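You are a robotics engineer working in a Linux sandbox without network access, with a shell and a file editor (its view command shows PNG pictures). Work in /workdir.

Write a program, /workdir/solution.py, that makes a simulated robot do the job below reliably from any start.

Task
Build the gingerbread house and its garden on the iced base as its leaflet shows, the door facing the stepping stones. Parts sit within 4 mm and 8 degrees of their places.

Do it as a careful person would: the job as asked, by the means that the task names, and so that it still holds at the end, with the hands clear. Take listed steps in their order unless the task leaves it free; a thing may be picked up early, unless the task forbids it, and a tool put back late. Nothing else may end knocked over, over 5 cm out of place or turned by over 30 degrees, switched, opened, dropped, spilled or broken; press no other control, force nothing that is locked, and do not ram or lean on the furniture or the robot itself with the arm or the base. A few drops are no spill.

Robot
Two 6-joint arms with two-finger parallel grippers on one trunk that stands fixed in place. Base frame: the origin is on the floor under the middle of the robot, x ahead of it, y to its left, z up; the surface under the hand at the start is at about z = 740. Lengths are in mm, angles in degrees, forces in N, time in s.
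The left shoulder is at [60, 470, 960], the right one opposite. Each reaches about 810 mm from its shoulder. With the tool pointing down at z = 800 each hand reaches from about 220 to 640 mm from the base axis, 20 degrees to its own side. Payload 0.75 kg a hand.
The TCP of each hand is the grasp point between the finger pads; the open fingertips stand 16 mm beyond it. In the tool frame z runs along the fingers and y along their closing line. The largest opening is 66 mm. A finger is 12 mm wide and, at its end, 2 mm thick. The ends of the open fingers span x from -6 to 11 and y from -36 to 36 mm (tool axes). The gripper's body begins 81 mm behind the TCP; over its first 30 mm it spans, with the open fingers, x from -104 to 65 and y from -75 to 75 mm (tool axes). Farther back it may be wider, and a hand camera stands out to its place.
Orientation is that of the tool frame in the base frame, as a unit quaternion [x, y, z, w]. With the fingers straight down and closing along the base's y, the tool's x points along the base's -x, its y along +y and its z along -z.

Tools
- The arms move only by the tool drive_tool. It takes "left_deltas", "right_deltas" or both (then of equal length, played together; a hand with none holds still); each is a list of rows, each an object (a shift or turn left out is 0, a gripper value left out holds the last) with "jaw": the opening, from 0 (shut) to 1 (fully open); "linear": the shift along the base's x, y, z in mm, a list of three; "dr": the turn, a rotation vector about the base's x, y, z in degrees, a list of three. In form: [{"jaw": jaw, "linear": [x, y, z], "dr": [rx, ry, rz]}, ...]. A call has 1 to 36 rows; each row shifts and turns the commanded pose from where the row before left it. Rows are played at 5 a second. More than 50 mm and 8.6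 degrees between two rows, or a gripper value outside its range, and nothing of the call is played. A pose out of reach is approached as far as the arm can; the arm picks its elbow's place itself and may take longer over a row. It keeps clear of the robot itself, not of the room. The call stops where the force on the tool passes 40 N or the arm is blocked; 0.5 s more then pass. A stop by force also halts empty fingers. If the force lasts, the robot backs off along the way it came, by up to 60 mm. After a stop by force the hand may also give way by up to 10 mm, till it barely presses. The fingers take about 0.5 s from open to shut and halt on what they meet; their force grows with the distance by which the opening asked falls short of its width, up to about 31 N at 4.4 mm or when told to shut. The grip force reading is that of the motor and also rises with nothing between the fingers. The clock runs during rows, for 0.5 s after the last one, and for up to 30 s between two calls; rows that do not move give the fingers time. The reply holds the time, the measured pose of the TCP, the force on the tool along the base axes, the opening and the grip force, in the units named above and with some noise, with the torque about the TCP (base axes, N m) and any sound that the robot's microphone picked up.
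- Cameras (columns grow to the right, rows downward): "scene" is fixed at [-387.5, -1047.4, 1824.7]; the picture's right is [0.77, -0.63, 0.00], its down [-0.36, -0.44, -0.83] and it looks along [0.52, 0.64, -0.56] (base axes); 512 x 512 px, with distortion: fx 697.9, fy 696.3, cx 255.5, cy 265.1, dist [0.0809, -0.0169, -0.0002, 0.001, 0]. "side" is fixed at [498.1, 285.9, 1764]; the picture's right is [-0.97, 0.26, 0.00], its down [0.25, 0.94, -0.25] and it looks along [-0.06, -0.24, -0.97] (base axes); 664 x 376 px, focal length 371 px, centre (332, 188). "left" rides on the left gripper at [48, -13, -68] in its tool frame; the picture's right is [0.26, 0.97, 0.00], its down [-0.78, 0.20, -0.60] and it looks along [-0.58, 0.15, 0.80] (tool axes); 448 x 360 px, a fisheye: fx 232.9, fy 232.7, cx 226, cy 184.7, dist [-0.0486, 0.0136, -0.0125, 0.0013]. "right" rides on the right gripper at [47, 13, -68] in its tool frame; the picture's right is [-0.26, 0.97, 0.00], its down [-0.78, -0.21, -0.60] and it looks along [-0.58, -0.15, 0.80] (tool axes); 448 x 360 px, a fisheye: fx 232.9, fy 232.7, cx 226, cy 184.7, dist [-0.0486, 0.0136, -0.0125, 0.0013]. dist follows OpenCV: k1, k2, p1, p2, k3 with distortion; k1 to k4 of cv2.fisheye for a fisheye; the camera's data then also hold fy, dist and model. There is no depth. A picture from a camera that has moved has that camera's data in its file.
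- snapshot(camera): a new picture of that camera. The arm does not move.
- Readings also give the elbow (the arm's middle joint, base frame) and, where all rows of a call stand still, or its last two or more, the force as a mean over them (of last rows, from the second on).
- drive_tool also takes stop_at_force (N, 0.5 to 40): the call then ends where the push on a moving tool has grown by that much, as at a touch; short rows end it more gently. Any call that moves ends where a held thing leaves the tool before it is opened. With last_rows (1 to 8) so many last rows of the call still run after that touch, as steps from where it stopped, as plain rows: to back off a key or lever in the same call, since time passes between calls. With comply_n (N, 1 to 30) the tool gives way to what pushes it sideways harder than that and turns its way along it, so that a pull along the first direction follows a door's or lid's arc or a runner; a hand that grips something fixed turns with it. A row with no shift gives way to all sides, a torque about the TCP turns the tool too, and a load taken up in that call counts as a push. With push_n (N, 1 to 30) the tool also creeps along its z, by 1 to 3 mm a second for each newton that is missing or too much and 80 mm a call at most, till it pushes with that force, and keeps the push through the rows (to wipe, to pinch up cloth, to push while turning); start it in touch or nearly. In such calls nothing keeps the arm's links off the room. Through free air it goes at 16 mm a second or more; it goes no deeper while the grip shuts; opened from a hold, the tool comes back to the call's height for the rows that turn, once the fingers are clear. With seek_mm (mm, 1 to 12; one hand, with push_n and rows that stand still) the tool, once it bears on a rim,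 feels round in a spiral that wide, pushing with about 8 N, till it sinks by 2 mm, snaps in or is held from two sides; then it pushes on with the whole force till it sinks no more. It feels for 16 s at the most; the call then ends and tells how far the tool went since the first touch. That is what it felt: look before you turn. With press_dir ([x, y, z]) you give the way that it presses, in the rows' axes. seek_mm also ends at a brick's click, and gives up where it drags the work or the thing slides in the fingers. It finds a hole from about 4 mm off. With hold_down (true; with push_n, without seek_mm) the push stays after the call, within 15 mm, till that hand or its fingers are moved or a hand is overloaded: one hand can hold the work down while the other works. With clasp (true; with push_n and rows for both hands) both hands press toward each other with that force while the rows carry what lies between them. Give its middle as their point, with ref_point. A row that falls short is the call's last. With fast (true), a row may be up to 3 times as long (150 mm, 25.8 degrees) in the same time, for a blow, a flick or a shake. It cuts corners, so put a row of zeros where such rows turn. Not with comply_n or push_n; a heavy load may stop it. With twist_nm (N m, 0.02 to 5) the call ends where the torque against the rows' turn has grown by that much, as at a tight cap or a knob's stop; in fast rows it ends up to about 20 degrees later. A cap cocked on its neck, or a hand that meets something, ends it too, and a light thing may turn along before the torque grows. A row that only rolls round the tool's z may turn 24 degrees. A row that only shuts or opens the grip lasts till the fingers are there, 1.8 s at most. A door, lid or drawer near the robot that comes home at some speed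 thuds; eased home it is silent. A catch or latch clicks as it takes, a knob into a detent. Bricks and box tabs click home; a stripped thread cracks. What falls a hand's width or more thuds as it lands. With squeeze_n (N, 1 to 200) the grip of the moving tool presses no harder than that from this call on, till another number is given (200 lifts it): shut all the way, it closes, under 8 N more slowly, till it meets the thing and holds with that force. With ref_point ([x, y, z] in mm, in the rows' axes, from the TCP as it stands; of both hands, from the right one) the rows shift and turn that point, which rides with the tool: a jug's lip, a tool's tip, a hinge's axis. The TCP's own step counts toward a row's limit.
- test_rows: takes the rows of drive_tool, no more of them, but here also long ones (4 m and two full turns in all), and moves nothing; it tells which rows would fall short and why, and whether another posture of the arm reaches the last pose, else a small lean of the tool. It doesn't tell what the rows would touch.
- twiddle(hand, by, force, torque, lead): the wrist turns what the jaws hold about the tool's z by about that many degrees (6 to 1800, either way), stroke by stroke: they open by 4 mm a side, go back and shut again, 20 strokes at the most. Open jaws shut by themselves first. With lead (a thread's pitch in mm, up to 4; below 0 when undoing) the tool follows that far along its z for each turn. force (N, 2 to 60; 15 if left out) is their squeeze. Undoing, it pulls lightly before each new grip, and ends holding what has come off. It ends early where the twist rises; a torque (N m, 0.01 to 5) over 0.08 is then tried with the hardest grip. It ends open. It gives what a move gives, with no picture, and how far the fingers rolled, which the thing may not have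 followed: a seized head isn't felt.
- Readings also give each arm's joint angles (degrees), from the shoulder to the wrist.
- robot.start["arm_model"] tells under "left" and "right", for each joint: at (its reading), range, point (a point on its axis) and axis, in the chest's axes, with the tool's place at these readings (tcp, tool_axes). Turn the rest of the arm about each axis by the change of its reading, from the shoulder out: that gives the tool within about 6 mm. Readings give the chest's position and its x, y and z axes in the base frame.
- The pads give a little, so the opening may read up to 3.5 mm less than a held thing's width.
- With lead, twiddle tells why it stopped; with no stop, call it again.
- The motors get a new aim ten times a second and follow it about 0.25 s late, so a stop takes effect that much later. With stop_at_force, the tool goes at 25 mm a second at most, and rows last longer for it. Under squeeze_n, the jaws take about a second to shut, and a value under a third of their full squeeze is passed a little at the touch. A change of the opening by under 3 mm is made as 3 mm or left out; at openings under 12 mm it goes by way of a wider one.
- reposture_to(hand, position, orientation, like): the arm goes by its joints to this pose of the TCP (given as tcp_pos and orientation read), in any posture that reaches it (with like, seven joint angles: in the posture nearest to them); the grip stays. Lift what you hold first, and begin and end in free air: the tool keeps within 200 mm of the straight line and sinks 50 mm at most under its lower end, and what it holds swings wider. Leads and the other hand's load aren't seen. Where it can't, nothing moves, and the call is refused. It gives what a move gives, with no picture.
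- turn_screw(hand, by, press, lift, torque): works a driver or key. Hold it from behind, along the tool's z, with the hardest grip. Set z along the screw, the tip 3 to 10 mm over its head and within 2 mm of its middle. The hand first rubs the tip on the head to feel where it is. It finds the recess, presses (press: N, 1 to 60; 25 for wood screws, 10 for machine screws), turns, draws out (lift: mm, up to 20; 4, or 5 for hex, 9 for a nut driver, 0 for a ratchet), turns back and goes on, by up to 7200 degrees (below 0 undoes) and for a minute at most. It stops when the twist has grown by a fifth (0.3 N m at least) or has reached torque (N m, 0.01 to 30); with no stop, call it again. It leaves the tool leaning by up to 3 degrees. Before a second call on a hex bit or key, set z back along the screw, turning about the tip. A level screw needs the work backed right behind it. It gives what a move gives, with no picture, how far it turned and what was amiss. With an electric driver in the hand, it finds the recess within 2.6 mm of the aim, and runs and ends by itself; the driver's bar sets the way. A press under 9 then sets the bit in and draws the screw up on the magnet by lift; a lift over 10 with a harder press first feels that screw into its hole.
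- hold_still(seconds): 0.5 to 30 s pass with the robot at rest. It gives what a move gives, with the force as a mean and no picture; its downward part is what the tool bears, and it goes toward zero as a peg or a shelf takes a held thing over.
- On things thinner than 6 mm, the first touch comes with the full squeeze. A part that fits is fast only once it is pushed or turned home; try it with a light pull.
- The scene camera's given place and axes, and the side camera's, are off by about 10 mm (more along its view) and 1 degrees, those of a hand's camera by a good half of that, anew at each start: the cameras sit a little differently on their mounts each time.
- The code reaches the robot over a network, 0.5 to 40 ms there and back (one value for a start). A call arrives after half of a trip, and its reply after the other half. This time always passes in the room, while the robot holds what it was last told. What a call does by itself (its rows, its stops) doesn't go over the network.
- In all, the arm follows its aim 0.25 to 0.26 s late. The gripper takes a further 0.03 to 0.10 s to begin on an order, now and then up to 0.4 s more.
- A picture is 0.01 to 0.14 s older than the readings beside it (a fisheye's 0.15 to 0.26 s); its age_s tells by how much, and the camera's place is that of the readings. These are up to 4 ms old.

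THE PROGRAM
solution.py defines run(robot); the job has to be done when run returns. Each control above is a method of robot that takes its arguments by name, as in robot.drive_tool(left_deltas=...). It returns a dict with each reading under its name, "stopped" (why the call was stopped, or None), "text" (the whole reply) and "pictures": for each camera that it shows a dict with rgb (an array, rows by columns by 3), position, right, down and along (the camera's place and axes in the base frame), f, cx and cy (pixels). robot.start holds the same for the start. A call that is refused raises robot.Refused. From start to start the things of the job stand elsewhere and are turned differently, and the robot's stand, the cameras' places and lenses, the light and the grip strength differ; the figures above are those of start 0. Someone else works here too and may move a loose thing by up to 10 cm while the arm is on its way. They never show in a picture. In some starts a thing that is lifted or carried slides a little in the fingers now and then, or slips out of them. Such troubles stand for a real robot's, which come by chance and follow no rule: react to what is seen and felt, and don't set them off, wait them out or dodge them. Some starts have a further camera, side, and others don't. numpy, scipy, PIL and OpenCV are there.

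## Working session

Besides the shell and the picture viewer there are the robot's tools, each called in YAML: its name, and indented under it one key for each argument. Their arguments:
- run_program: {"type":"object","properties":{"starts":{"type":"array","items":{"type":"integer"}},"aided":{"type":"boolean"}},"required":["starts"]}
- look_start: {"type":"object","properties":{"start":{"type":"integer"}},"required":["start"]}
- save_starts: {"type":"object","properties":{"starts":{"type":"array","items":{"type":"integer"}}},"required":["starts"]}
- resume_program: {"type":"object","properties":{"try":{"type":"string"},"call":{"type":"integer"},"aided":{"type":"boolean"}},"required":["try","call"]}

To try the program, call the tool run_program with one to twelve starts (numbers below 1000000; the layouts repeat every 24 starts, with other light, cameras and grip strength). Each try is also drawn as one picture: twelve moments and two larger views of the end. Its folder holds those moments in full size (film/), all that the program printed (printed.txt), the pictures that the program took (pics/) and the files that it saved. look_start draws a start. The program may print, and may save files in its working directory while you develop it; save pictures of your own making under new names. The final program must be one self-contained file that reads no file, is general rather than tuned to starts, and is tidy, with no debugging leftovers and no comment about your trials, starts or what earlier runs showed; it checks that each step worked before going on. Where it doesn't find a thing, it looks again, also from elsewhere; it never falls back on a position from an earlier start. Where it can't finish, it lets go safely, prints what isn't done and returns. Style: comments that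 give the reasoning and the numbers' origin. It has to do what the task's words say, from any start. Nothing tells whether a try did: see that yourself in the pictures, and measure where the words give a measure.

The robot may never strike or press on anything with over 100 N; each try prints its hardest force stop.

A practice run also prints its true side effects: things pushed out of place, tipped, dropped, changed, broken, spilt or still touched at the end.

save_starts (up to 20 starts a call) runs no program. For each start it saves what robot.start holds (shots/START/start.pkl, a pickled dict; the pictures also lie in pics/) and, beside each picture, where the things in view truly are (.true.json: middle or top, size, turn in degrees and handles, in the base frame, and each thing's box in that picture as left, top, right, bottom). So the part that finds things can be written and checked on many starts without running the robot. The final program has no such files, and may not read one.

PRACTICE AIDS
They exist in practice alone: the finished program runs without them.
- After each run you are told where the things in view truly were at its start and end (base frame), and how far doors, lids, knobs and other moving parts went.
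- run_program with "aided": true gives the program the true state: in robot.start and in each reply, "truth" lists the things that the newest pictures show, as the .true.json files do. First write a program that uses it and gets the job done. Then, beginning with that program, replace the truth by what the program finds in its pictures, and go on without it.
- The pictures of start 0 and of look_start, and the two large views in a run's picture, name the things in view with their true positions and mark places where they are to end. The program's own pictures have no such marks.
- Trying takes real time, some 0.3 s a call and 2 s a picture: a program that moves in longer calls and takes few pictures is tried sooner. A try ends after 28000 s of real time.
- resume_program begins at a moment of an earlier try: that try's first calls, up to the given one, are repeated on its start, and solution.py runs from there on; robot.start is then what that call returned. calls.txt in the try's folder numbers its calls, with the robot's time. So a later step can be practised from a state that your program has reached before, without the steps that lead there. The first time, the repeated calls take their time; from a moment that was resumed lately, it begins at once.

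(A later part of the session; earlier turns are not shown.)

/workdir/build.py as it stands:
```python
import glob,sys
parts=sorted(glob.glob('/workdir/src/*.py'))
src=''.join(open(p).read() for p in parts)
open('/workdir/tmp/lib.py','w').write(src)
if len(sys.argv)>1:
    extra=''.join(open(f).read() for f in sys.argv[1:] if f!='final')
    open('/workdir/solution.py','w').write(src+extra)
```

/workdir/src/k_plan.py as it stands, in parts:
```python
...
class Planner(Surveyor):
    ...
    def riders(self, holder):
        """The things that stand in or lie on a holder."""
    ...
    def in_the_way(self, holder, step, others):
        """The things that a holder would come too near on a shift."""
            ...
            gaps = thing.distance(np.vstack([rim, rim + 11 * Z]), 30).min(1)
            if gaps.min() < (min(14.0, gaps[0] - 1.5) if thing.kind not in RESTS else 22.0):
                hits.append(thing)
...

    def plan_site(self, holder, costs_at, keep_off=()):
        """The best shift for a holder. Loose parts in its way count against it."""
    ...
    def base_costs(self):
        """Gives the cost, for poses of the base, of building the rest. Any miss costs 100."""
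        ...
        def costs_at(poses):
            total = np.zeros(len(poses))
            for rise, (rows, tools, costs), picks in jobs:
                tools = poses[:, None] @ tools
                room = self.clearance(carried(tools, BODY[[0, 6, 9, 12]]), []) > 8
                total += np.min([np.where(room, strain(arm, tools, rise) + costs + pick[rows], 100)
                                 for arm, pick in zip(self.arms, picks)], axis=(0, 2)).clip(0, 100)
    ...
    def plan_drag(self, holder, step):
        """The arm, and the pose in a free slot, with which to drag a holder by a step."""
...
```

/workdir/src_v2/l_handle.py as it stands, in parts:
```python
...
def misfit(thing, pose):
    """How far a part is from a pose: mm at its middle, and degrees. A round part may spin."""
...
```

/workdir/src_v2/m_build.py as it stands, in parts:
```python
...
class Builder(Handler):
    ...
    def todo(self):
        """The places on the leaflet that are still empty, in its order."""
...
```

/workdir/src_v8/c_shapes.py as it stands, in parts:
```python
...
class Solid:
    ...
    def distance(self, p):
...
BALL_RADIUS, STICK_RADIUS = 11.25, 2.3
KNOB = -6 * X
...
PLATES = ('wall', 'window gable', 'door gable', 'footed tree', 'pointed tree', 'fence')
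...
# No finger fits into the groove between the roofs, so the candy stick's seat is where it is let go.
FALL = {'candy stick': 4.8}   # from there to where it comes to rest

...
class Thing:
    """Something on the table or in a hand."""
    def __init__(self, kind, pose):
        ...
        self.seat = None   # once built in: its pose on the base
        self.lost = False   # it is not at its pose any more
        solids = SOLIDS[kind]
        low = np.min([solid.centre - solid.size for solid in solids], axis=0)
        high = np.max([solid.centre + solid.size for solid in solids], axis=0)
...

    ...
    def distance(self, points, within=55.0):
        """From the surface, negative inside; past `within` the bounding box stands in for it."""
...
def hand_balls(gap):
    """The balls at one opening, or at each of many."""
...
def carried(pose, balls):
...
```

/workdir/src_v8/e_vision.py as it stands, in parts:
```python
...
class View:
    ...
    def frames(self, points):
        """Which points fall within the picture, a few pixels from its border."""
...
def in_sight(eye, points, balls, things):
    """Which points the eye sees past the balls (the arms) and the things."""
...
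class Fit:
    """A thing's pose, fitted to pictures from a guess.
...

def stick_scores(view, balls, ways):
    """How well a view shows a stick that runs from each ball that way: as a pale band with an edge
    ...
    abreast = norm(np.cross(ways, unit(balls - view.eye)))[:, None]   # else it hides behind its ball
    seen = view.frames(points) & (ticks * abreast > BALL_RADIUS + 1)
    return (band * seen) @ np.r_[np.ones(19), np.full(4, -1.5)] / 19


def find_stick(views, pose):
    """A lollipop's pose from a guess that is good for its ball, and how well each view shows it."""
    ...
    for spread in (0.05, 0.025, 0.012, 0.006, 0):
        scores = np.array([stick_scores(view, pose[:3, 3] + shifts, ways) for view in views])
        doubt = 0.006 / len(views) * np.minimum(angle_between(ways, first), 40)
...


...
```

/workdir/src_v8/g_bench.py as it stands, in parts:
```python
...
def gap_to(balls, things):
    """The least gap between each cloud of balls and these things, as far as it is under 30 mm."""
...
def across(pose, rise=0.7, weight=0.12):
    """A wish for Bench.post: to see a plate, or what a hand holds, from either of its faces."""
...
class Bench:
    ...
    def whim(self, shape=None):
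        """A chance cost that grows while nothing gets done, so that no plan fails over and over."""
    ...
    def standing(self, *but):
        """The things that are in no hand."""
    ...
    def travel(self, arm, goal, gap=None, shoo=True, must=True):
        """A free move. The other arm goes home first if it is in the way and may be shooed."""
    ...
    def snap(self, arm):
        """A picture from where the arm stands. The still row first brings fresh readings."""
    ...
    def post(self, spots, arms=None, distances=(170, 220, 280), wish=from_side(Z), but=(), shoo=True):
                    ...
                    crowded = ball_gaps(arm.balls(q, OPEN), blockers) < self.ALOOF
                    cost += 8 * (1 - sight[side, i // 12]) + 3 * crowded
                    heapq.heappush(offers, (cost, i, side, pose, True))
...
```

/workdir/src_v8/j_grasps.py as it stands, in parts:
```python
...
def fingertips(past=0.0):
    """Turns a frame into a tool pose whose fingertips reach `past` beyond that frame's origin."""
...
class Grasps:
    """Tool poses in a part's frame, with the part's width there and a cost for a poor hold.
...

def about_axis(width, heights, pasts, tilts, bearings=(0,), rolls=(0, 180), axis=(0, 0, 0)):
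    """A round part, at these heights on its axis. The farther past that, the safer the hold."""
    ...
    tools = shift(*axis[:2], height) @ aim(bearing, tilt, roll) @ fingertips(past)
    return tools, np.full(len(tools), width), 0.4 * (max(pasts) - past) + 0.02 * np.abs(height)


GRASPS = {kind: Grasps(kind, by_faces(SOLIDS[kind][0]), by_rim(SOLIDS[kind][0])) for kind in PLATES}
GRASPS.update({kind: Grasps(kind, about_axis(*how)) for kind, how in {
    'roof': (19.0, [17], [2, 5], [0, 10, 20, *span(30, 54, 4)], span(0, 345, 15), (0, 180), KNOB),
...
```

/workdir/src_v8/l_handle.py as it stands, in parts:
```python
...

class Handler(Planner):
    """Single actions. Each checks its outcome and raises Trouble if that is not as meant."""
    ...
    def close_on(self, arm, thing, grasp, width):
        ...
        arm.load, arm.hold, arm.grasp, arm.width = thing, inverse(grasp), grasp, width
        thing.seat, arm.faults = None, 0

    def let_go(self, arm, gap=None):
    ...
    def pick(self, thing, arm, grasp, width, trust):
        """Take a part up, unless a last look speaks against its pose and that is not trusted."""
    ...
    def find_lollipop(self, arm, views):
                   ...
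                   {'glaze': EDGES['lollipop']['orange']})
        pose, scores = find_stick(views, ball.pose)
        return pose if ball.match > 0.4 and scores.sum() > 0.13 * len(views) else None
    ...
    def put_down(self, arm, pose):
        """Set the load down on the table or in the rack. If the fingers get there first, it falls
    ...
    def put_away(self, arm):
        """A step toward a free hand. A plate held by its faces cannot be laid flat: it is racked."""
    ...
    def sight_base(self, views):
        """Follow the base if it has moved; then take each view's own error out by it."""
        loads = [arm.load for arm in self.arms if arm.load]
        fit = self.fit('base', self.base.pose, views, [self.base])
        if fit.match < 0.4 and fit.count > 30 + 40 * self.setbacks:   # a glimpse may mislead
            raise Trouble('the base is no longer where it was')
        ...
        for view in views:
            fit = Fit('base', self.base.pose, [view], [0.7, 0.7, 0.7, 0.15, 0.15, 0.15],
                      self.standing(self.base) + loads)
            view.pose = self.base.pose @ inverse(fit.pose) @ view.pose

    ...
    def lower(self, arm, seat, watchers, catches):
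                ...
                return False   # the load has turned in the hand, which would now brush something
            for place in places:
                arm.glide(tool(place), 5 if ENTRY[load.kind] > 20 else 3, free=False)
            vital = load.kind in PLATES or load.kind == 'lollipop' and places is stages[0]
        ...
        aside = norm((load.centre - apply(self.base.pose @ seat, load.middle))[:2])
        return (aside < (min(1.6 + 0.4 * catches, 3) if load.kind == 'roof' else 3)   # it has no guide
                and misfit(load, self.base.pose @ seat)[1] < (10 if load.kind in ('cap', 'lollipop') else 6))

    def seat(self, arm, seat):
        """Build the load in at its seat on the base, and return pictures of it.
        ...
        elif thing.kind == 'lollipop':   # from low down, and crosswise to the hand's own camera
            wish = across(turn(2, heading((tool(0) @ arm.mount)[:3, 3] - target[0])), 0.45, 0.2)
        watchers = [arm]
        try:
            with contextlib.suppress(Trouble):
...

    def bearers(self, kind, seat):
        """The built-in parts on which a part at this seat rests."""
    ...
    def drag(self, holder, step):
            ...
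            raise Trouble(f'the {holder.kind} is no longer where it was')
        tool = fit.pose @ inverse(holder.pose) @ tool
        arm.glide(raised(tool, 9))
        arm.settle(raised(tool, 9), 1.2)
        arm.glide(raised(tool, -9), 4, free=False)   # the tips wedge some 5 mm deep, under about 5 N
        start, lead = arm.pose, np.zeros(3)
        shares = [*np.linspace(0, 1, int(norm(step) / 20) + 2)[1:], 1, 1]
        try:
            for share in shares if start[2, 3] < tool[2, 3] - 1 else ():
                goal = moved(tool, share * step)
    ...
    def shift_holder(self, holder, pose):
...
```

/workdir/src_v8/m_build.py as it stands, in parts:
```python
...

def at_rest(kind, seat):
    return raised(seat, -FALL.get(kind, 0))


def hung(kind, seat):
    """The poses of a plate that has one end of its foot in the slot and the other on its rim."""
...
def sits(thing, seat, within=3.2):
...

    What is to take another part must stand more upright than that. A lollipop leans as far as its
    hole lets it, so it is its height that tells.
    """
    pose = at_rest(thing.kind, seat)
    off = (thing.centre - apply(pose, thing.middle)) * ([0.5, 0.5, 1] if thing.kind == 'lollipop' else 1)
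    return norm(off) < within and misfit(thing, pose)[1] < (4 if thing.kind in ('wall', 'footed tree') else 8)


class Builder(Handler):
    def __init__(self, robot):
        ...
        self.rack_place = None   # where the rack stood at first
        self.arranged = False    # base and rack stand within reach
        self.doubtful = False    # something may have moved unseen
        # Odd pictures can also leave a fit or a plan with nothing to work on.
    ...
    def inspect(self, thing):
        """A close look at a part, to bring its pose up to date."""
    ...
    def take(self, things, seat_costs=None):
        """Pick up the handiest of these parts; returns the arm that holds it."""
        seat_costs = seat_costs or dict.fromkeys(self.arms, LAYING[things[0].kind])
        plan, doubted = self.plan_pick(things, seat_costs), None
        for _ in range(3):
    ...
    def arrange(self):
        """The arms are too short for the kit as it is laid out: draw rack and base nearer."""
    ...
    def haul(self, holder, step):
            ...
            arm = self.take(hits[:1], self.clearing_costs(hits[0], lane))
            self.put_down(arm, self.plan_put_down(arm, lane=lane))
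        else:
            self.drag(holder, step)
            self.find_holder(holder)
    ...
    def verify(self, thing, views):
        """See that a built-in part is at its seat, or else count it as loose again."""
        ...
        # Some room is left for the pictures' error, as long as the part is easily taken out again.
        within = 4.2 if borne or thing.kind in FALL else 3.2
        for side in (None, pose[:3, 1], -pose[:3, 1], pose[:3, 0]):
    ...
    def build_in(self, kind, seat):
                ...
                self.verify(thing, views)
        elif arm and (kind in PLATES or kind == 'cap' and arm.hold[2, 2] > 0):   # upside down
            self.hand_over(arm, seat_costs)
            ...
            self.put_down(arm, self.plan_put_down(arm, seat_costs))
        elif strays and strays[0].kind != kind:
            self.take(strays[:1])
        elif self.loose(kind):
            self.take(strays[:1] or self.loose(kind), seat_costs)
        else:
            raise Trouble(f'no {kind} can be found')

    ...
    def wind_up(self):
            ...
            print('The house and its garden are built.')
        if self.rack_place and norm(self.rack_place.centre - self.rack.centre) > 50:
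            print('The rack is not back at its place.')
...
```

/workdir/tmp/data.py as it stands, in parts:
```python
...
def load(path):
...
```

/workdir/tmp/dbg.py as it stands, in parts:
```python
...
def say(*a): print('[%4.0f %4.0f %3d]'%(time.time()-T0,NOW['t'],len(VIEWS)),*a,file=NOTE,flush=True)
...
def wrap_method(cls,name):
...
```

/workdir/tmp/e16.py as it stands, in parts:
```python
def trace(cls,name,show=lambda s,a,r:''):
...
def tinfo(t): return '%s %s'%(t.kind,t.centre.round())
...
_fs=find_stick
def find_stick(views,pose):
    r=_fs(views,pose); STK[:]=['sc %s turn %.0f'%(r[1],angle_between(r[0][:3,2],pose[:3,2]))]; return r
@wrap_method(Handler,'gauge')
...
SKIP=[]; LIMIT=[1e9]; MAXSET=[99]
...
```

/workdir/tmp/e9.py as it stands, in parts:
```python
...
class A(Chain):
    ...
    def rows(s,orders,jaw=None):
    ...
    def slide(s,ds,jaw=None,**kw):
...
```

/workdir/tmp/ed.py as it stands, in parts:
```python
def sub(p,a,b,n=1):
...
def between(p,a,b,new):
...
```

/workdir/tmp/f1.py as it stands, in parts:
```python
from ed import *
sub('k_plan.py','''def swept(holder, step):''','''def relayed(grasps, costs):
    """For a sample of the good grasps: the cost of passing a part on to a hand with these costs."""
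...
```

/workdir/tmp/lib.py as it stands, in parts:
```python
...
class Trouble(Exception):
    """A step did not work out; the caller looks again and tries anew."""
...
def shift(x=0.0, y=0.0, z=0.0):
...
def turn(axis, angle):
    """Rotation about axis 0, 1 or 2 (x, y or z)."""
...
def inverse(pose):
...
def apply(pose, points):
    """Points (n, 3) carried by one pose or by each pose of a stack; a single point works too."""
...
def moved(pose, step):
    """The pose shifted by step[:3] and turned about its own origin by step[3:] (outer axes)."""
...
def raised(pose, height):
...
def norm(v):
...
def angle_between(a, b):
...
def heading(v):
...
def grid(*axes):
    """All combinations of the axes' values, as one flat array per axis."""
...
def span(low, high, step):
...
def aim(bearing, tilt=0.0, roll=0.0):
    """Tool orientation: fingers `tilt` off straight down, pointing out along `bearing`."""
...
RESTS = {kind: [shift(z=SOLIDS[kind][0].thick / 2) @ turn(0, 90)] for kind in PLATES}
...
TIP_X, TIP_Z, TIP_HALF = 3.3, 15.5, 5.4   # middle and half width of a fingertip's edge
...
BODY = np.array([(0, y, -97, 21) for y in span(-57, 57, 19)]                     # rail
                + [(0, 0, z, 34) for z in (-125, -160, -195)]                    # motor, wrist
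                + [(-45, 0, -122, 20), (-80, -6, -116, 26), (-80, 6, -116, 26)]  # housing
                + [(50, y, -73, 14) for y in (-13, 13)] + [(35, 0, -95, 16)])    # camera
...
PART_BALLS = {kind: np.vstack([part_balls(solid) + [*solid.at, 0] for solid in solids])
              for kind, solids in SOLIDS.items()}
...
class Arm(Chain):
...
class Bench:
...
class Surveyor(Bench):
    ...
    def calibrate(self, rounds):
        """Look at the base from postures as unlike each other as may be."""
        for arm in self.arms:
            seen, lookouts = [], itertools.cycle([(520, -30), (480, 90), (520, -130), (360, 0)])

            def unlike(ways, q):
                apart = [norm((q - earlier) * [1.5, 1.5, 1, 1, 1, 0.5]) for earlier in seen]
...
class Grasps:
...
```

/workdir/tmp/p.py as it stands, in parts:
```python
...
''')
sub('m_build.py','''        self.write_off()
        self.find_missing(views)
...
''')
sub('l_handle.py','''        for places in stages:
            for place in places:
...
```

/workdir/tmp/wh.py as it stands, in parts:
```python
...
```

```bash
cd /workdir/tmp; grep -n "STOP" ../runs/03[67]_*/note.txt | cut -c1-190; awk '{split($0,a,"]"); n=split(a[1],b," "); if (b[n]>=374 && b[n]<=416) print}' ../runs/037_start146/note.txt | grep -v "aim\|sight_base" | cut -c1-150; python3 wh.py 037_start146 fence | head -20
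```

```text
../runs/036_start140/note.txt:360:[3582 1810 318] STOP stopped in row 1 (right hand): the held thing left the tool; the commanded pose is now the measured one
../runs/036_start143/note.txt:128:[1567  855 125] STOP stopped in row 9 (right hand): the held thing left the tool; the commanded pose is now the measured one
../runs/037_start144/note.txt:120:[1620  859 132] STOP stopped in row 6 (right hand): the held thing left the tool; the commanded pose is now the measured one
../runs/037_start144/note.txt:468:[4548 2221 392] STOP stopped in row 8 (right hand): the held thing left the tool; the commanded pose is now the measured one
../runs/037_start146/note.txt:489:[5425 2533 378] STOP stopped in row 1 (left hand): the force on the tool passed its limit at 40 N (the readings are from after the stop); the commanded pose
../runs/037_start153/note.txt:92:[1479  735 104] STOP stopped in row 8 (right hand): the held thing left the tool; the commanded pose is now the measured one
../runs/037_start155/note.txt:137:[1905 1114 152] STOP stopped in row 7 (right hand): the held thing left the tool; the commanded pose is now the measured one
[5372 2501 375] inspect fence [336. 317. 765.]m0.46 n124 [ 2.1 -2.   1.7  1.4  1.1  0.4]
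[5389 2511 376] pick False fence [336. 317. 765.] left tilt 19 gap 31.6 slack 48
[5398 2517 377] inspect fence [337. 316. 763.]m0.43 n62 [-0.   0.4 -0.2  0.3 -0.2  0.2]
[5409 2522 378]   pregrasp m0.00 n1 [0. 0. 0. 0. 0. 0.]
[5425 2533 378] STOP stopped in row 1 (left hand): the force on the tool passed its limit at 40 N (the readings are from after the stop); the commande
[5428 2534 378]   closed 6.6/6 force 0.2 [ 0.3 -0.  -0.4  0.1  0.1  0. ]
[5437 2538 379]   gauge v1  try2 m0.61 n34 [-2.7  0.3  6.9 -0.1 -1.   0.6] 
[5437 2538 379] pick True fence [337. 316. 781.] left tilt 20 gap 5.2 slack 46
[5486 2561 381]   gauge v2  try0 m0.57 n146 [ 2.  -0.5 -3.8 -1.7  1.6  0.2] 
[5505 2570 381]   pregrasp m0.57 n146 [ 2.  -0.5 -3.8 -1.8  1.5  0.2]
[5531 2581 381]   closed 5.0/6 force 30.2 [ 1.5 -0.2  2.2 -0.   0.   0.4]
[5544 2586 381] hand_over [482. -34. 889.]
[5561 2593 382]   gauge v1  try0 m0.95 n25 [ 0.1 -0.4 -0.5  0.3  0.  -0.4] 
[5591 2606 384]   gauge v2  try0 m0.64 n97 [ 2.7 -0.4 -1.3  0.6  0.1  0.3] 
[5591 2606 384] lower fence right tilt 50 slack 33
[5622 2617 386]   gauge v2  try1 m0.60 n75 [-1.  -0.6  0.3 -0.1 -0.5  0.3] AT [-1.6  0.1  7.9  0.7  9.   0.4]
[5667 2625 388]   gauge v2  try1 m0.63 n61 [ 1.4 -0.7 -0.1 -0.4  1.3 -0.4] AT [-0.4  0.8  4.2 -0.5  1.3  0.5]
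[5698 2630 390]   gauge v2  try0 m0.63 n53 [ 0.1 -0.4  0.  -0.4  0.1 -0.4] AT [-0.5 -0.2 -0.  -0.2  0.  -0.1]
[5727 2639 392] verify SEATED fence [408. -70. 768.]m0.32 n105 [-2.6 -0.2 -0.6  0.  -0.5 -1.2]
[5749 2652 394] inspect fence [337. 251. 764.]m0.68 n134 [ 0.  -0.  -0.  -0.1 -0.  -0. ]
[5765 2662 395]   pregrasp m0.20 n48 [-1.   1.2 -0.   1.6 -0.1  1.2]
[5781 2673 395]   closed 5.0/6 force 29.8 [ 0.3  0.1  1.2  0.1 -0.   0.3]
[5790 2676 396]   gauge v1  try0 m0.68 n33 [-1.9  0.4  0.3  0.3  1.7  0.7] 
[5790 2676 396] pick True fence [339. 250. 786.] left tilt 1 gap 5.0 slack 34
[5805 2682 397]   gauge v1  try0 m0.51 n48 [ 0.1  0.2 -0.4 -0.1 -0.7  0.5] 
[5835 2694 399]   gauge v2  try0 m0.69 n109 [ 3.2 -0.2 -1.4 -0.2 -0.2  0.2] 
[5835 2694 399] lower fence left tilt 1 slack 23
[5852 2703 401]   gauge v2  try0 m0.69 n80 [-0.5 -0.2 -0.2 -0.4 -0.7 -0.3] AT [  2.8   0.3   8.7  -0.  -10.    0.6]
[5883 2710 403]   gauge v2  try0 m0.56 n80 [-2.2 -0.2  0.2 -0.8 -1.8  0.2] AT [ 3.3 -0.1  7.3  0.4 -2.3 -0.3]
[5897 2716 405]   gauge v2  try0 m0.73 n108 [ 2.4 -0.2 -0.1 -0.   2.4 -0. ] 
[5897 2716 405] lower fence left tilt 1 slack 21
[5915 2725 407]   gauge v2  try0 m0.66 n86 [ 0.3 -0.1 -0.3 -0.3 -0.  -0.2] AT [ 0.9  0.4  8.3  0.  -9.1  0.4]
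[5940 2732 409]   gauge v2  try0 m0.51 n82 [-2.2 -0.2  0.4 -0.8 -2.3 -0. ] AT [-1.6 -0.2  6.1  0.5  6.1  0.6]
[5959 2738 411]   gauge v2  try1 m0.53 n107 [-1.1 -0.2 -1.2 -0.6 -6.8  0.1] 
[5959 2738 411] lower fence left tilt 1 slack 22
[5987 2748 413]   gauge v2  try0 m0.71 n87 [ 1.7 -0.1  0.3 -0.2  2.  -0.2] AT [-0.3 -0.3  7.7 -0.1 -7.4 -1.1]
[6015 2755 415]   gauge v2  try1 m0.54 n81 [-2.6 -0.1 -0.3 -1.  -1.5  0. ] AT [ 3.4  1.1  7.2  1.  -1.9 -0.1]
0 22 l chocolate fence [340.0, 382.0, 764.0] -89.0 0 []
0 22 l chocolate fence [341.0, 316.0, 764.0] -89.0 0 []
0 22 l chocolate fence [342.0, 250.0, 764.0] -89.0 0 []
378 2537 l chocolate fence [342.0, 317.0, 783.0] -89.0 4 ['fence']
379 2554 l chocolate fence [341.0, 382.0, 764.0] -89.0 0 ['fence']
379 2554 l chocolate fence [505.0, -25.0, 873.0] 49.0 43 ['fence']
379 2554 l chocolate fence [343.0, 250.0, 764.0] -89.0 0 ['fence']
381 2593 r chocolate fence [411.0, -75.0, 924.0] 92.0 0 ['fence']
382 2604 r chocolate fence [341.0, 382.0, 764.0] -89.0 0 ['fence']
382 2604 r chocolate fence [412.0, -72.0, 786.0] 91.0 1 ['fence']
382 2604 r chocolate fence [343.0, 250.0, 764.0] -89.0 0 ['fence']
384 2616 r chocolate fence [411.0, -69.0, 775.0] 92.0 9 ['fence']
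385 2617 l chocolate fence [341.0, 382.0, 764.0] -89.0 0 ['fence']
388 2628 r chocolate fence [412.0, -70.0, 769.0] 91.0 1 ['fence']
388 2628 r chocolate fence [343.0, 250.0, 764.0] -89.0 0 ['fence']
395 2676 l chocolate fence [344.0, 251.0, 787.0] -88.0 0 ['fence']
396 2681 l chocolate fence [341.0, 382.0, 764.0] -89.0 0 ['fence']
396 2681 l chocolate fence [412.0, -70.0, 768.0] 91.0 0 ['fence']
396 2681 l chocolate fence [411.0, 56.0, 929.0] -89.0 1 ['fence']
397 2692 l chocolate fence [410.0, 56.0, 793.0] -89.0 0 ['fence']
```

```bash
cd /workdir/tmp; cat > f2.py <<'EOF'
from ed import *
# the base's turn is kept unless the pictures clearly say otherwise
between('l_handle.py','''        loads = [arm.load for arm in self.arms if arm.load]
        fit = self.fit('base', self.base.pose, views, [self.base])''','''        if fit.match < 0.4 and fit.count''','''        others = [thing for thing in self.things if thing is not self.base]
        # A few edges hardly tell its turn, so that is kept unless another matches far better.
        fit = Fit('base', self.base.pose, views, [2.5, 2.5, 0.2, 0.03, 0.03, 0.25], others)
        if fit.match < 0.75:
            turned = self.fit('base', self.base.pose, views, [self.base])
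            fit = turned if turned.match > fit.match + 0.15 else fit
''')
sub('l_handle.py','''            fit = Fit('base', self.base.pose, [view], [0.7, 0.7, 0.7, 0.15, 0.15, 0.15],
                      self.standing(self.base) + loads)
''','''            fit = Fit('base', self.base.pose, [view], [0.7, 0.7, 0.7, 0.15, 0.15, 0.15], others)
''')
# feel that a gate is passed before a long way down
sub('l_handle.py','''            for place in places:
                arm.glide(tool(place), 5''','''            depth = (arm.pose - tool(places[0]))[2, 3]
            if depth > 12 and places is not stages[0]:   # before a long way, feel that it is free
                arm.glide(tool(places[0], depth - 8), 3, free=False)
                if (arm.pose - tool(places[0], depth - 8))[2, 3] > 4.5 + 0.2 * catches:
                    return False
            for place in places:
                arm.glide(tool(place), 5''')
between('l_handle.py','''        return (aside < (min(1.6''','''    def seat(self''','''        # A roof and the candy stick have nothing to guide them.
        return (aside < (3 if GATES[load.kind] else min(1.5 + 0.4 * catches, 3))
                and misfit(load, self.base.pose @ seat)[1] < (10 if load.kind in ('cap', 'lollipop') else 6))

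''')
# feel for the slot when dragging
between('l_handle.py','''        tool = fit.pose @ inverse(holder.pose) @ tool
''','''        start, lead = arm.pose''','''        for tool in fit.pose @ inverse(holder.pose) @ tool @ shift(y=[0, -2, 2, -4, 4]):
            arm.glide(raised(tool, 9))
            arm.settle(raised(tool, 9), 1.2)
            arm.glide(raised(tool, -9), 4, free=False)   # the tips wedge 5 mm deep, under some 5 N
            wedged = arm.pose[2, 3] < tool[2, 3] - 1
            if wedged:
                break
''')
sub('l_handle.py','''for share in shares if start[2, 3] < tool[2, 3] - 1 else ():''','''for share in shares if wedged else ():''')
# the lollipop's stick must be in the helper's sight
sub('l_handle.py','''            wish = across(turn(2, heading((tool(0) @ arm.mount)[:3, 3] - target[0])), 0.45, 0.2)
''','''            wish = across(turn(2, heading((tool(0) @ arm.mount)[:3, 3] - target[0])), 0.45, 0.2)
            target = target[:8]   # its stick
''')
sub('g_bench.py','cost += 8 * (1 - sight','cost += 14 * (1 - sight')
sub('e_vision.py','def stick_scores(view, balls, ways):','def stick_scores(view, balls, ways, things):')
sub('e_vision.py','''    seen = view.frames(points) & (ticks * abreast > BALL_RADIUS + 1)
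''','''    seen = view.frames(points) & (ticks * abreast > BALL_RADIUS + 1)
    seen &= in_sight(view.eye, points[0], np.zeros((0, 4)), things)   # the first is the likeliest
''')
sub('e_vision.py','def find_stick(views, pose):','def find_stick(views, pose, things):')
sub('e_vision.py','''        scores = np.array([stick_scores(view, pose[:3, 3] + shifts, ways) for view in views])''','''        scores = np.array([stick_scores(view, pose[:3, 3] + shifts, ways, things) for view in views])''')
sub('l_handle.py','find_stick(views, ball.pose)','find_stick(views, ball.pose, self.built())')
sub('c_shapes.py',"FALL = {'candy stick': 4.8}","FALL = {'candy stick': 5.8}")
# a stem in a tight spot is taken end to end
sub('j_grasps.py','''def about_axis(width, heights, pasts, tilts, bearings=(0,), rolls=(0, 180), axis=(0, 0, 0)):''','''def about_axis(width, heights, pasts, tilts, bearings=(0,), rolls=(0, 180), axis=(0, 0, 0), cost=0):''')
sub('j_grasps.py','''0.4 * (max(pasts) - past) + 0.02 * np.abs(height)''','''cost + 0.4 * (max(pasts) - past) + np.abs(height) / 50''')
between('j_grasps.py','''GRASPS.update({kind: Grasps(kind, about_axis(*how))''',None,'''GRASPS.update({kind: Grasps(kind, *sets) for kind, sets in {
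    'roof': [about_axis(19.0, [17], [2, 5], [0, 10, 20, *span(30, 54, 4)], span(0, 345, 15),
                        axis=KNOB)],
    'candy stick': [about_axis(9.0, [0, -22], [1, 2.5, 4], span(40, 140, 10))],
    'lollipop': [about_axis(23.0, [0], [2, 4], [*span(0, 60, 5), *span(70, 150, 10)],
                            rolls=span(0, 345, 15))],
    # End to end, a stem can only be got out of a tight spot.
    'stem': [about_axis(18.0, [19, 24], [3, 6], span(0, 130, 5)),
             about_axis(44.0, [22], [2, 3.5], [90], rolls=(90, 270), cost=15)],
    'cap': [about_axis(28.5, [5.5], [2, 3, 4], [*span(0, 50, 5), *span(130, 180, 10)])]}.items()})
''')
# taking
between('m_build.py','''        plan, doubted = self.plan_pick(things, seat_costs), None''','''        self.arranged = False
        raise Trouble(f'no {things[0].kind} can be reached')''','''        thing, doubted = (self.plan_pick(things, seat_costs) or things)[0], None
        for _ in range(3):
            self.inspect(thing)
            # Pictures tell height least well; if put too low, a part leaves the fingers no room.
            for thing.pose in shift(z=[0, 1.2, 2.4]) @ thing.pose:
                plan = self.plan_pick([thing], seat_costs)
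                if plan:
                    break
            else:
                break
            if self.pick(*plan, trust=doubted is not None and misfit(thing, doubted)[0] < 3):
                return plan[1]
            doubted = thing.pose
''')
sub('m_build.py','''            self.put_down(arm, self.plan_put_down(arm, lane=lane))
''','''            self.put_down(arm, self.plan_put_down(arm, lane=lane))
            self.inspect(hits[0])   # it may have rolled back
''')
sub('m_build.py','''        elif arm and (kind in PLATES or kind == 'cap' and''','''        elif arm and all(np.isinf(costs).all() for costs in seat_costs.values()):
            self.arranged = False
            self.put_away(arm)
        elif arm and (kind in PLATES or kind == 'cap' and''')
sub('m_build.py','''        elif strays and strays[0].kind != kind:
            self.take(strays[:1])
''','''        elif strays and strays[0].kind != kind:
            self.take(strays[:1])
        elif strays and on_ridge(strays[0], self.base.pose @ seat):
            self.slide(strays[0], seat)
            self.verify(strays[0], [])
''')
sub('m_build.py','''def at_rest(kind, seat):
    return raised(seat, -FALL.get(kind, 0))


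''','')
sub('l_handle.py','''class Handler(Planner):''','''def at_rest(kind, seat):
    return raised(seat, -FALL.get(kind, 0))


class Handler(Planner):''')
sub('m_build.py','''class Builder(Handler):''','''def on_ridge(thing, seat):
    """Whether this is the candy stick, and it lies anywhere along the groove between the roofs."""
    local = inverse(at_rest(thing.kind, seat)) @ thing.pose
    return thing.kind in FALL and norm(local[:2, 3]) < 5 and abs(local[2, 2]) > 0.98


class Builder(Handler):''')
between('m_build.py','''    What is to take another part must stand more upright''','''    return norm(off) < within''','''    What is to take another part must stand more upright than that. A lollipop leans as far as its
    hole lets it, so it is its height that tells; the candy stick's height is set by its groove.
    """
    pose = at_rest(thing.kind, seat)
    weights = {'lollipop': [0.5, 0.5, 1], 'candy stick': [1, 0.7, 0.5]}.get(thing.kind, 1)
    off = (thing.centre - apply(pose, thing.middle)) * weights
''')
sub('m_build.py',"'candy stick': [1, 0.7, 0.5]}","'candy stick': [1, 1, 0.5]}")
sub('m_build.py','''within = 4.2 if borne or thing.kind in FALL else 3.2''','''within = 4.2 if borne else 3.2''')
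sub('l_handle.py','''    def bearers(self''','''    def slide(self, thing, seat):
        """Push the candy stick along the ridge to its seat, by the upper half of its end."""
        rest = at_rest(thing.kind, seat)
        off = apply(inverse(self.base.pose @ rest), thing.centre)[2]
        way = -np.sign(off) * rest[:3, 2]
        tilt, lean, roll = grid(span(-10, 30, 10), span(-20, 20, 10), (0, 180))
        tools = (shift(*rest[:3, 3] - thing.size[2] * way + Z) @ turn(2, heading(way))
                 @ turn(0, lean) @ aim(0, tilt, roll) @ fingertips())
        costs = np.array([self.effort(arm, self.base.pose @ moved(tools, -8 * way), -7.0, thing)
                          + self.whim(len(tools)) for arm in self.arms])
        if np.isinf(costs.min()):
            raise Trouble(f'the {thing.kind} cannot be reached')
        side, best = np.unravel_index(costs.argmin(), costs.shape)
        arm, tools = self.arms[side], shift(*np.outer(-way, span(0, 15, 0.5))) @ tools[best]
        end = tools[np.argmax(gap_to(carried(tools, hand_balls(0)), [Thing(thing.kind, rest)]) > 0)]
        start = moved(end, -(abs(off) + 5) * way)
        self.travel(arm, self.base.pose @ start @ shift(z=-BACK), 0)
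        self.sight_base([self.snap(arm)])
        for tool, pace in ((raised(start, 9), 8), (start, 3)):
            arm.glide(self.base.pose @ tool, pace)
            arm.settle(self.base.pose @ tool, 1.2)
        for tool, pace in ((end, 2), (raised(start, 9), 5), (start @ shift(z=-BACK), 8)):
            arm.glide(self.base.pose @ tool, pace)
        thing.seat, thing.pose = seat, self.base.pose @ seat

    def bearers(self''')
sub('m_build.py','''        if self.rack_place and norm(self.rack_place.centre''','''        for arm in self.arms:
            if arm.load:
                print(f'The {arm.name} hand found no safe place for the {arm.load.kind}.')
        if self.rack_place and norm(self.rack_place.centre''')
EOF
python3 f2.py; cd ..; python3 build.py; cd tmp; sed -i 's/def find_stick(views,pose):/def find_stick(views,pose,*a):/; s/r=_fs(views,pose);/r=_fs(views,pose,*a);/' e16.py; python3 p2.py; cat fake2.py | head -80
```

```text
153 candy stick [ 482. -294.  760.] [-0.05 -1.   -0.01] seat [382. -34. 858.] base [350.  -4. 749.] 176.0
   near [('block', array([ 454., -291.,  749.]), 0)]
   left seat finite 132 2.2 pick inf strain ok 0 crowd ok 0 both 0
   right seat finite 132 1.6 pick inf strain ok 1438 crowd ok 0 both 0
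155 candy stick [338.  45. 850.] [-0.01 -1.   -0.01] seat [338.  49. 857.] base [373.  21. 748.] -0.0
   near [('door gable', array([338.,   9., 802.]), 2), ('window gable', array([338.,  89., 802.]), 3), ('roof', array([375.,  49., 834.]), 2), ('roof', array([300.,  49., 834.]), 2)]
   left seat finite 132 1.3 pick inf strain ok 1242 crowd ok 0 both 0
   right seat finite 132 2.1 pick inf strain ok 867 crowd ok 0 both 0
145 stem [217. -10. 749.] [ 0.32  0.93 -0.16] seat [315. 125. 743.] base [359.  78. 748.] -179.0
   near [('base', array([359.,  78., 748.]), 6), ('footed tree', array([270.,  20., 782.]), 25)]
   left seat finite 53 2.0 pick inf strain ok 867 crowd ok 0 both 0
   right seat finite 1 8.5 pick inf strain ok 739 crowd ok 0 both 0
# kinematic stand-in with perfect perception: checks that planning and paths work
import pickle,sys,numpy as np,os,time,traceback
from world import *
import lib as S
class R:
    class Refused(Exception): pass
    def __init__(s,k):
        s.start=pickle.load(open(f'/workdir/shots/{k}/start.pkl','rb')); s.r=dict(s.start); s.T={n:S.Arm(s,n).pose for n in('left','right')}; s.rows=0; s.width={}
    def out(s,n):
        T=s.T[n]; s.r.update({n+'_tcp_pos':T[:3,3],n+'_orientation':S.Rotation.from_matrix(T[:3,:3]).as_quat(),n+'_joint angles':np.insert(S.Chain(n).solve(T),2,0),'stopped':None}); return dict(s.r)
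    def reposture_to(s,hand,**k): return s.out(hand)
    def drive_tool(s,**k):
        for n in s.T:
            if n+'_deltas' in k:
                for row in k[n+'_deltas']:
                    s.T[n]=S.moved(s.T[n],np.r_[row['linear'],row['dr']]); s.rows+=1
                    if 'jaw' in row: s.r[n+"_finger_gap"]=row["jaw"]*66 if row["jaw"]*66>4 else s.width[n]; s.r[n+"_grip_force"]=10
                s.rows+=2.5
                return s.out(n)
    def snapshot(s,camera): return {'pictures':s.start['pictures']}
class F:
    def __init__(s,kind,guess,views,*a,**k): s.pose=guess; s.match=s.share=1; s.count=100; s.thing=Thing(kind,guess); s.views=views; s.step=np.zeros(6)
S.Fit=F; S.find_stick=lambda views,pose:(pose,np.ones(len(views))); S.Arm.order_for=lambda s,q,lead=0: s.forward(q); S.Builder.calibrate=lambda s,n:None; S.Builder.lower=lambda s,arm,seat,*a:(arm.glide(s.base.pose@seat@inverse(arm.hold)),True)[1]
import world as W; W.R0=R
def wrapm(name,g):
    f=getattr(S.Builder,name); setattr(S.Builder,name,lambda s,*a,**k:(g(s,*a),f(s,*a,**k))[1])
wrapm('close_on',lambda s,arm,t,g,w:s.robot.width.__setitem__(arm.name,w-1))
wrapm('pick',lambda s,t,arm,*a:print(t.kind[:4]+':'+arm.name[0].upper(),end='',flush=True))
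wrapm('hand_over',lambda s,*a:print('~',end='')); wrapm('put_down',lambda s,*a:print('_',end=' ')); wrapm('drag',lambda s,h,st:(s.robot.width.update(left=0,right=0),print(h.kind,st[:2],end=' ')))
wrapm('seat',lambda s,arm,seat:print('>%s%.0f'%(arm.name[0].upper(),s.plan_seating(arm,s.base.pose@seat)[0]),end=' '))
if __name__=='__main__':
  for k in map(int,sys.argv[1:]):
    t0=time.time(); b=world(k,S.Builder); b.rack_place=Thing('rack',b.rack.pose); print(k,end=' ')
    try:
        for arm in sorted(b.arms,key=lambda a:-abs(a.pose[1,3])): b.travel(arm,arm.home,shoo=False)
        b.arrange()
        for n in range(70):
            b.idle+=1; m=len(b.todo())
            if b.step(): break
            if len(b.todo())<m: b.idle=0
        else: print('ENDLESS',b.todo()[0][0])
    except Trouble as e: print('TROUBLE',e,[(f.name,f.lineno) for f in traceback.extract_tb(e.__traceback__)][1:],end=' ')
    print('| %.0f s sim, %.0f cpu'%(b.robot.rows*.2,time.time()-t0))
```

```bash
cd /workdir/tmp; cat > f3.py <<'EOF'
from ed import *
between('m_build.py','''        thing, doubted = (self.plan_pick''','''    def arrange(self)''','''        plan, doubted = self.plan_pick(things, seat_costs), None
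        thing = plan[0] if plan else things[0]
        self.arranged &= bool(plan)
        for _ in range(3):
            self.inspect(thing)
            # Pictures tell height least well; if put too low, a part leaves the fingers no room.
            for _ in range(3):
                plan = self.plan_pick([thing], seat_costs)
                if plan:
                    break
                thing.pose = raised(thing.pose, 1.2)
            if not plan:
                break
            if self.pick(*plan, trust=doubted is not None and misfit(thing, doubted)[0] < 3):
                return plan[1]
            doubted = thing.pose
        self.arranged = False
        raise Trouble(f'no {thing.kind} can be reached')

''')
EOF
python3 f3.py; cd ..; python3 build.py; cd tmp; sed -i 's/S.find_stick=lambda views,pose:/S.find_stick=lambda views,pose,*a:/' fake2.py; cat > p7.py <<'EOF'
from p1 import *
V,b=st('037_start145',333,145); t=b.loose('stem')[0]; G=GRASPS['stem']; rows=G.widths>40; print(rows.sum())
tools=G.around(t.pose)[rows].reshape(-1,4,4); tools=tools[tools[:,2,2]<-.7]
for T in tools[::2]:
    f=carried(T,hand_balls(51)[:-len(BODY)]); print(T[:3,2].round(2),'table %.1f'%(f[:,2]-f[:,3]-740).min(),'base %.1f'%gap_to(f,[b.base]),'all %.1f'%b.clearance(f,b.standing(t)),'body %.1f'%b.clearance(carried(T,BODY),b.standing(t)))
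V,b=st('037_start155',405,155); t=b.loose('candy stick')[0]; seat=b.todo()[0][1]; print(on_ridge(t,b.base.pose@seat))
b.snap=lambda arm:None; b.sight_base=lambda v:None
g=Arm.glide
def glide(s,p,*a,**k):
    L=inverse(b.base.pose@at_rest(t.kind,seat)); print(s.name,'tip',apply(L@p,[TIP_X,0,TIP_Z]).round(1),'tilt %.0f'%angle_between(p[:3,2],-Z),'gap',gap_to(carried(p,hand_balls(0)),b.standing(t)).round(1),gap_to(carried(p,hand_balls(0)),[t]).round(1)); g(s,p,*a,**k)
Arm.glide=glide; b.slide(t,seat)
EOF
python3 p7.py
```

```text
4
[ 0.43 -0.3  -0.85] table 1.0 base 1.1 all -23.4 body -46.5
[-0.05 -0.15 -0.99] table 3.1 base -4.0 all -4.0 body -10.7
[-0.52  0.03 -0.85] table 0.9 base -9.0 all -12.9 body -4.2
[ 0.19 -0.23 -0.95] table 1.9 base -0.9 all -8.9 body -10.3
[-0.3  -0.06 -0.95] table 1.9 base -6.0 all -7.3 body 3.1
[ 0.43 -0.3  -0.85] table -0.3 base 0.3 all -22.8 body -46.8
[-0.05 -0.15 -0.99] table 1.6 base -4.5 all -4.5 body -10.8
[-0.52  0.03 -0.85] table -0.3 base -8.5 all -13.2 body -5.4
[ 0.19 -0.23 -0.95] table 0.5 base -1.0 all -8.6 body -11.7
[-0.3  -0.06 -0.95] table 0.5 base -6.0 all -7.6 body 2.5
True
right tip [ 0.  10.  69.3] tilt 20 gap 12.9 11.1
right tip [ 0.   1.  69.3] tilt 20 gap 6.2 5.7
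right tip [ 0.   1.  60.5] tilt 20 gap 3.4 -0.4
right tip [ 0.  10.  69.3] tilt 20 gap 12.9 11.1
right tip [ 0.  40.5 83.7] tilt 20 gap 30.0 30.0
```

```bash
cd /workdir/tmp; cat > f4.py <<'EOF'
from ed import *
sub('l_handle.py','grid(span(-10, 30, 10), span(-20, 20, 10), (0, 180))','grid(span(-15, 15, 10), span(-20, 20, 10), (0, 180))')
sub('l_handle.py','thing.size[2] * way + Z)','thing.size[2] * way)')
sub('c_shapes.py','''        self.lost = False   # it is not at its pose any more
''','''        self.lost = False   # it is not at its pose any more
        self.cramped = False   # no grasp was found for it where it lies
''')
sub('m_build.py','''        self.arranged = False
        raise Trouble(f'no {thing.kind} can be reached')''','''        self.arranged, thing.cramped = False, thing not in self.riders(self.base)
        raise Trouble(f'no {thing.kind} can be reached')''')
sub('l_handle.py','''        thing.seat, arm.faults = None, 0
''','''        thing.seat, thing.cramped, arm.faults = None, False, 0
''')
sub('k_plan.py','''            total = np.zeros(len(poses))
            for rise,''','''            total = np.zeros(len(poses))
            for thing in [thing for thing in self.things if thing.cramped]:   # give it room
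                spots = apply(self.base.pose @ inverse(poses), thing.centre)
                total += 60 * (self.base.distance(spots, 200) < norm(thing.size) + 35)
            for rise,''')
EOF
python3 f4.py; cd ..; python3 build.py; cd tmp; cat >> p7.py <<'EOF'
V,b=st('037_start145',333,145); t=b.loose('stem')[0]; t.cramped=True
step=b.plan_site(b.base,b.base_costs(),[b.rack_place]); print(step,b.in_the_way(b.base,step,b.standing(b.base,*b.riders(b.base)))); print(b.plan_drag(b.base,step)[0].name)
b.shift_holder(b.base,moved(b.base.pose,step)); print(b.plan_pick([t],b.seat_costs(*b.todo()[0])) is not None)
EOF
python3 p7.py | tail -9; (python3 fake2.py 20 7 > fa.txt & python3 fake2.py 2 11 > fb.txt; wait); cat fa.txt fb.txt
```

```text
True
right tip [ 0.   9.  69.3] tilt 15 gap 11.5 9.7
right tip [ 0.  -0.  69.3] tilt 15 gap 5.7 5.4
right tip [ 0.  -0.  60.5] tilt 15 gap 2.9 -1.1
right tip [ 0.   9.  69.3] tilt 15 gap 11.5 9.7
right tip [ 0.  40.6 80.2] tilt 15 gap 30.0 30.0
[0. 0. 0.] [<lib.Thing object at 0x7f8f471bfe50>]
left
False
20 base [-180.   40.] wall:L>L1 wall:L>L1 wind:L>L0 door:L>L1 roof:R>R2 roof:R>R1 cand:R>R1 foot:L>L3 foot:L>L3 poin:L~>R5 poin:L~>R2 stem:R>R2 loll:R>R1 loll:R>R1 cap:R>R1 fenc:L>L4 fenc:L~>R2 fenc:L~>R1 | 979 s sim, 64 cpu
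7 rack [-100.    0.] base [-180.   20.] wall:L>L1 wall:L>L1 wind:L>L0 door:L>L2 roof:R>R2 roof:R>R1 cand:R>R2 foot:L>L1 foot:L>L7 poin:L~~>L2 poin:L~>R6 stem:R>R3 loll:R>R1 loll:R>R2 cap:R>R2 fenc:L~>R3 fenc:L~>R4 fenc:L~>R2 rack [100.   0.] | 1104 s sim, 55 cpu
2 stem:L_ base [-140.  -20.] wall:L>L2 wall:L>L1 wind:L>L0 door:L>L1 roof:R>R2 roof:R>R0 cand:R>R1 foot:L>L0 foot:L>L0 poin:L~~>L1 poin:L~~>L1 stem:L>L2 loll:R>R2 loll:R>R4 cap:R>R7 fenc:L~>R2 fenc:L>L2 fenc:L>L1 | 1082 s sim, 58 cpu
11 loll:R_ roof:R_ base [-200.   20.] wall:L>L1 wall:L>L1 wind:L>L0 door:L>L1 roof:R>R1 roof:R>R2 cand:R>R1 foot:L>L2 foot:L>L4 poin:L~>R6 poin:L~>R2 stem:R>R2 loll:R>R2 loll:R_ loll:R>R1 cap:R>R2 fenc:L>L4 fenc:L~>R6 fenc:L~>R1 | 1129 s sim, 103 cpu
```

```bash
cd /workdir/tmp; cat > f5.py <<'EOF'
from ed import *
sub('k_plan.py','''            if gaps.min() < (min(14.0, gaps[0] - 1.5) if thing.kind not in RESTS else 22.0):''','''            if gaps.min() < min(22.0 if thing.kind in RESTS else 14.0, gaps[0] - 1.5):''')
sub('k_plan.py','''                spots = apply(self.base.pose @ inverse(poses), thing.centre)
                total += 60 * (self.base.distance(spots, 200) < norm(thing.size) + 35)
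''','''                balls = carried(self.base.pose @ inverse(poses) @ thing.pose, PART_BALLS[thing.kind])
                total += 4 * (30 - gap_to(balls, [self.base]))
''')
EOF
python3 f5.py; cd ..; python3 build.py; cd tmp;  python3 p7.py | tail -3; cat > s3.py <<'EOF'
def setup(robot):
    LIMIT[0]=1700; MAXSET[0]=3; SKIP[:]=GARDEN
    off=[-9,6,-5,12][int(abs(robot.start['left_tcp_pos'][0])*10)%4]
    @wrap_method(Handler,'lower')
    def _(f,s,arm,seat,*a):
        return f(s,arm,moved(seat,off*Y) if arm.load.kind=='candy stick' else seat,*a)
    say('offset',off)
trace(Handler,'slide',lambda s,a,r:tinfo(a[0]))
EOF
cd ..; python3 build.py tmp/dbg.py tmp/e16.py tmp/s3.py
```

```text
[40.  0.  0.] []
left
True
```

```bash
cd /workdir; sed -i 's/LIMIT\[0\]=1700; MAXSET\[0\]=3; SKIP\[:\]=GARDEN/LIMIT[0]=3400; MAXSET[0]=3/' tmp/s3.py; python3 build.py tmp/dbg.py tmp/e16.py tmp/s3.py; rm -rf src_v9; cp -r src src_v9; python3 -c "import solution"
```

```text
(no output)
```

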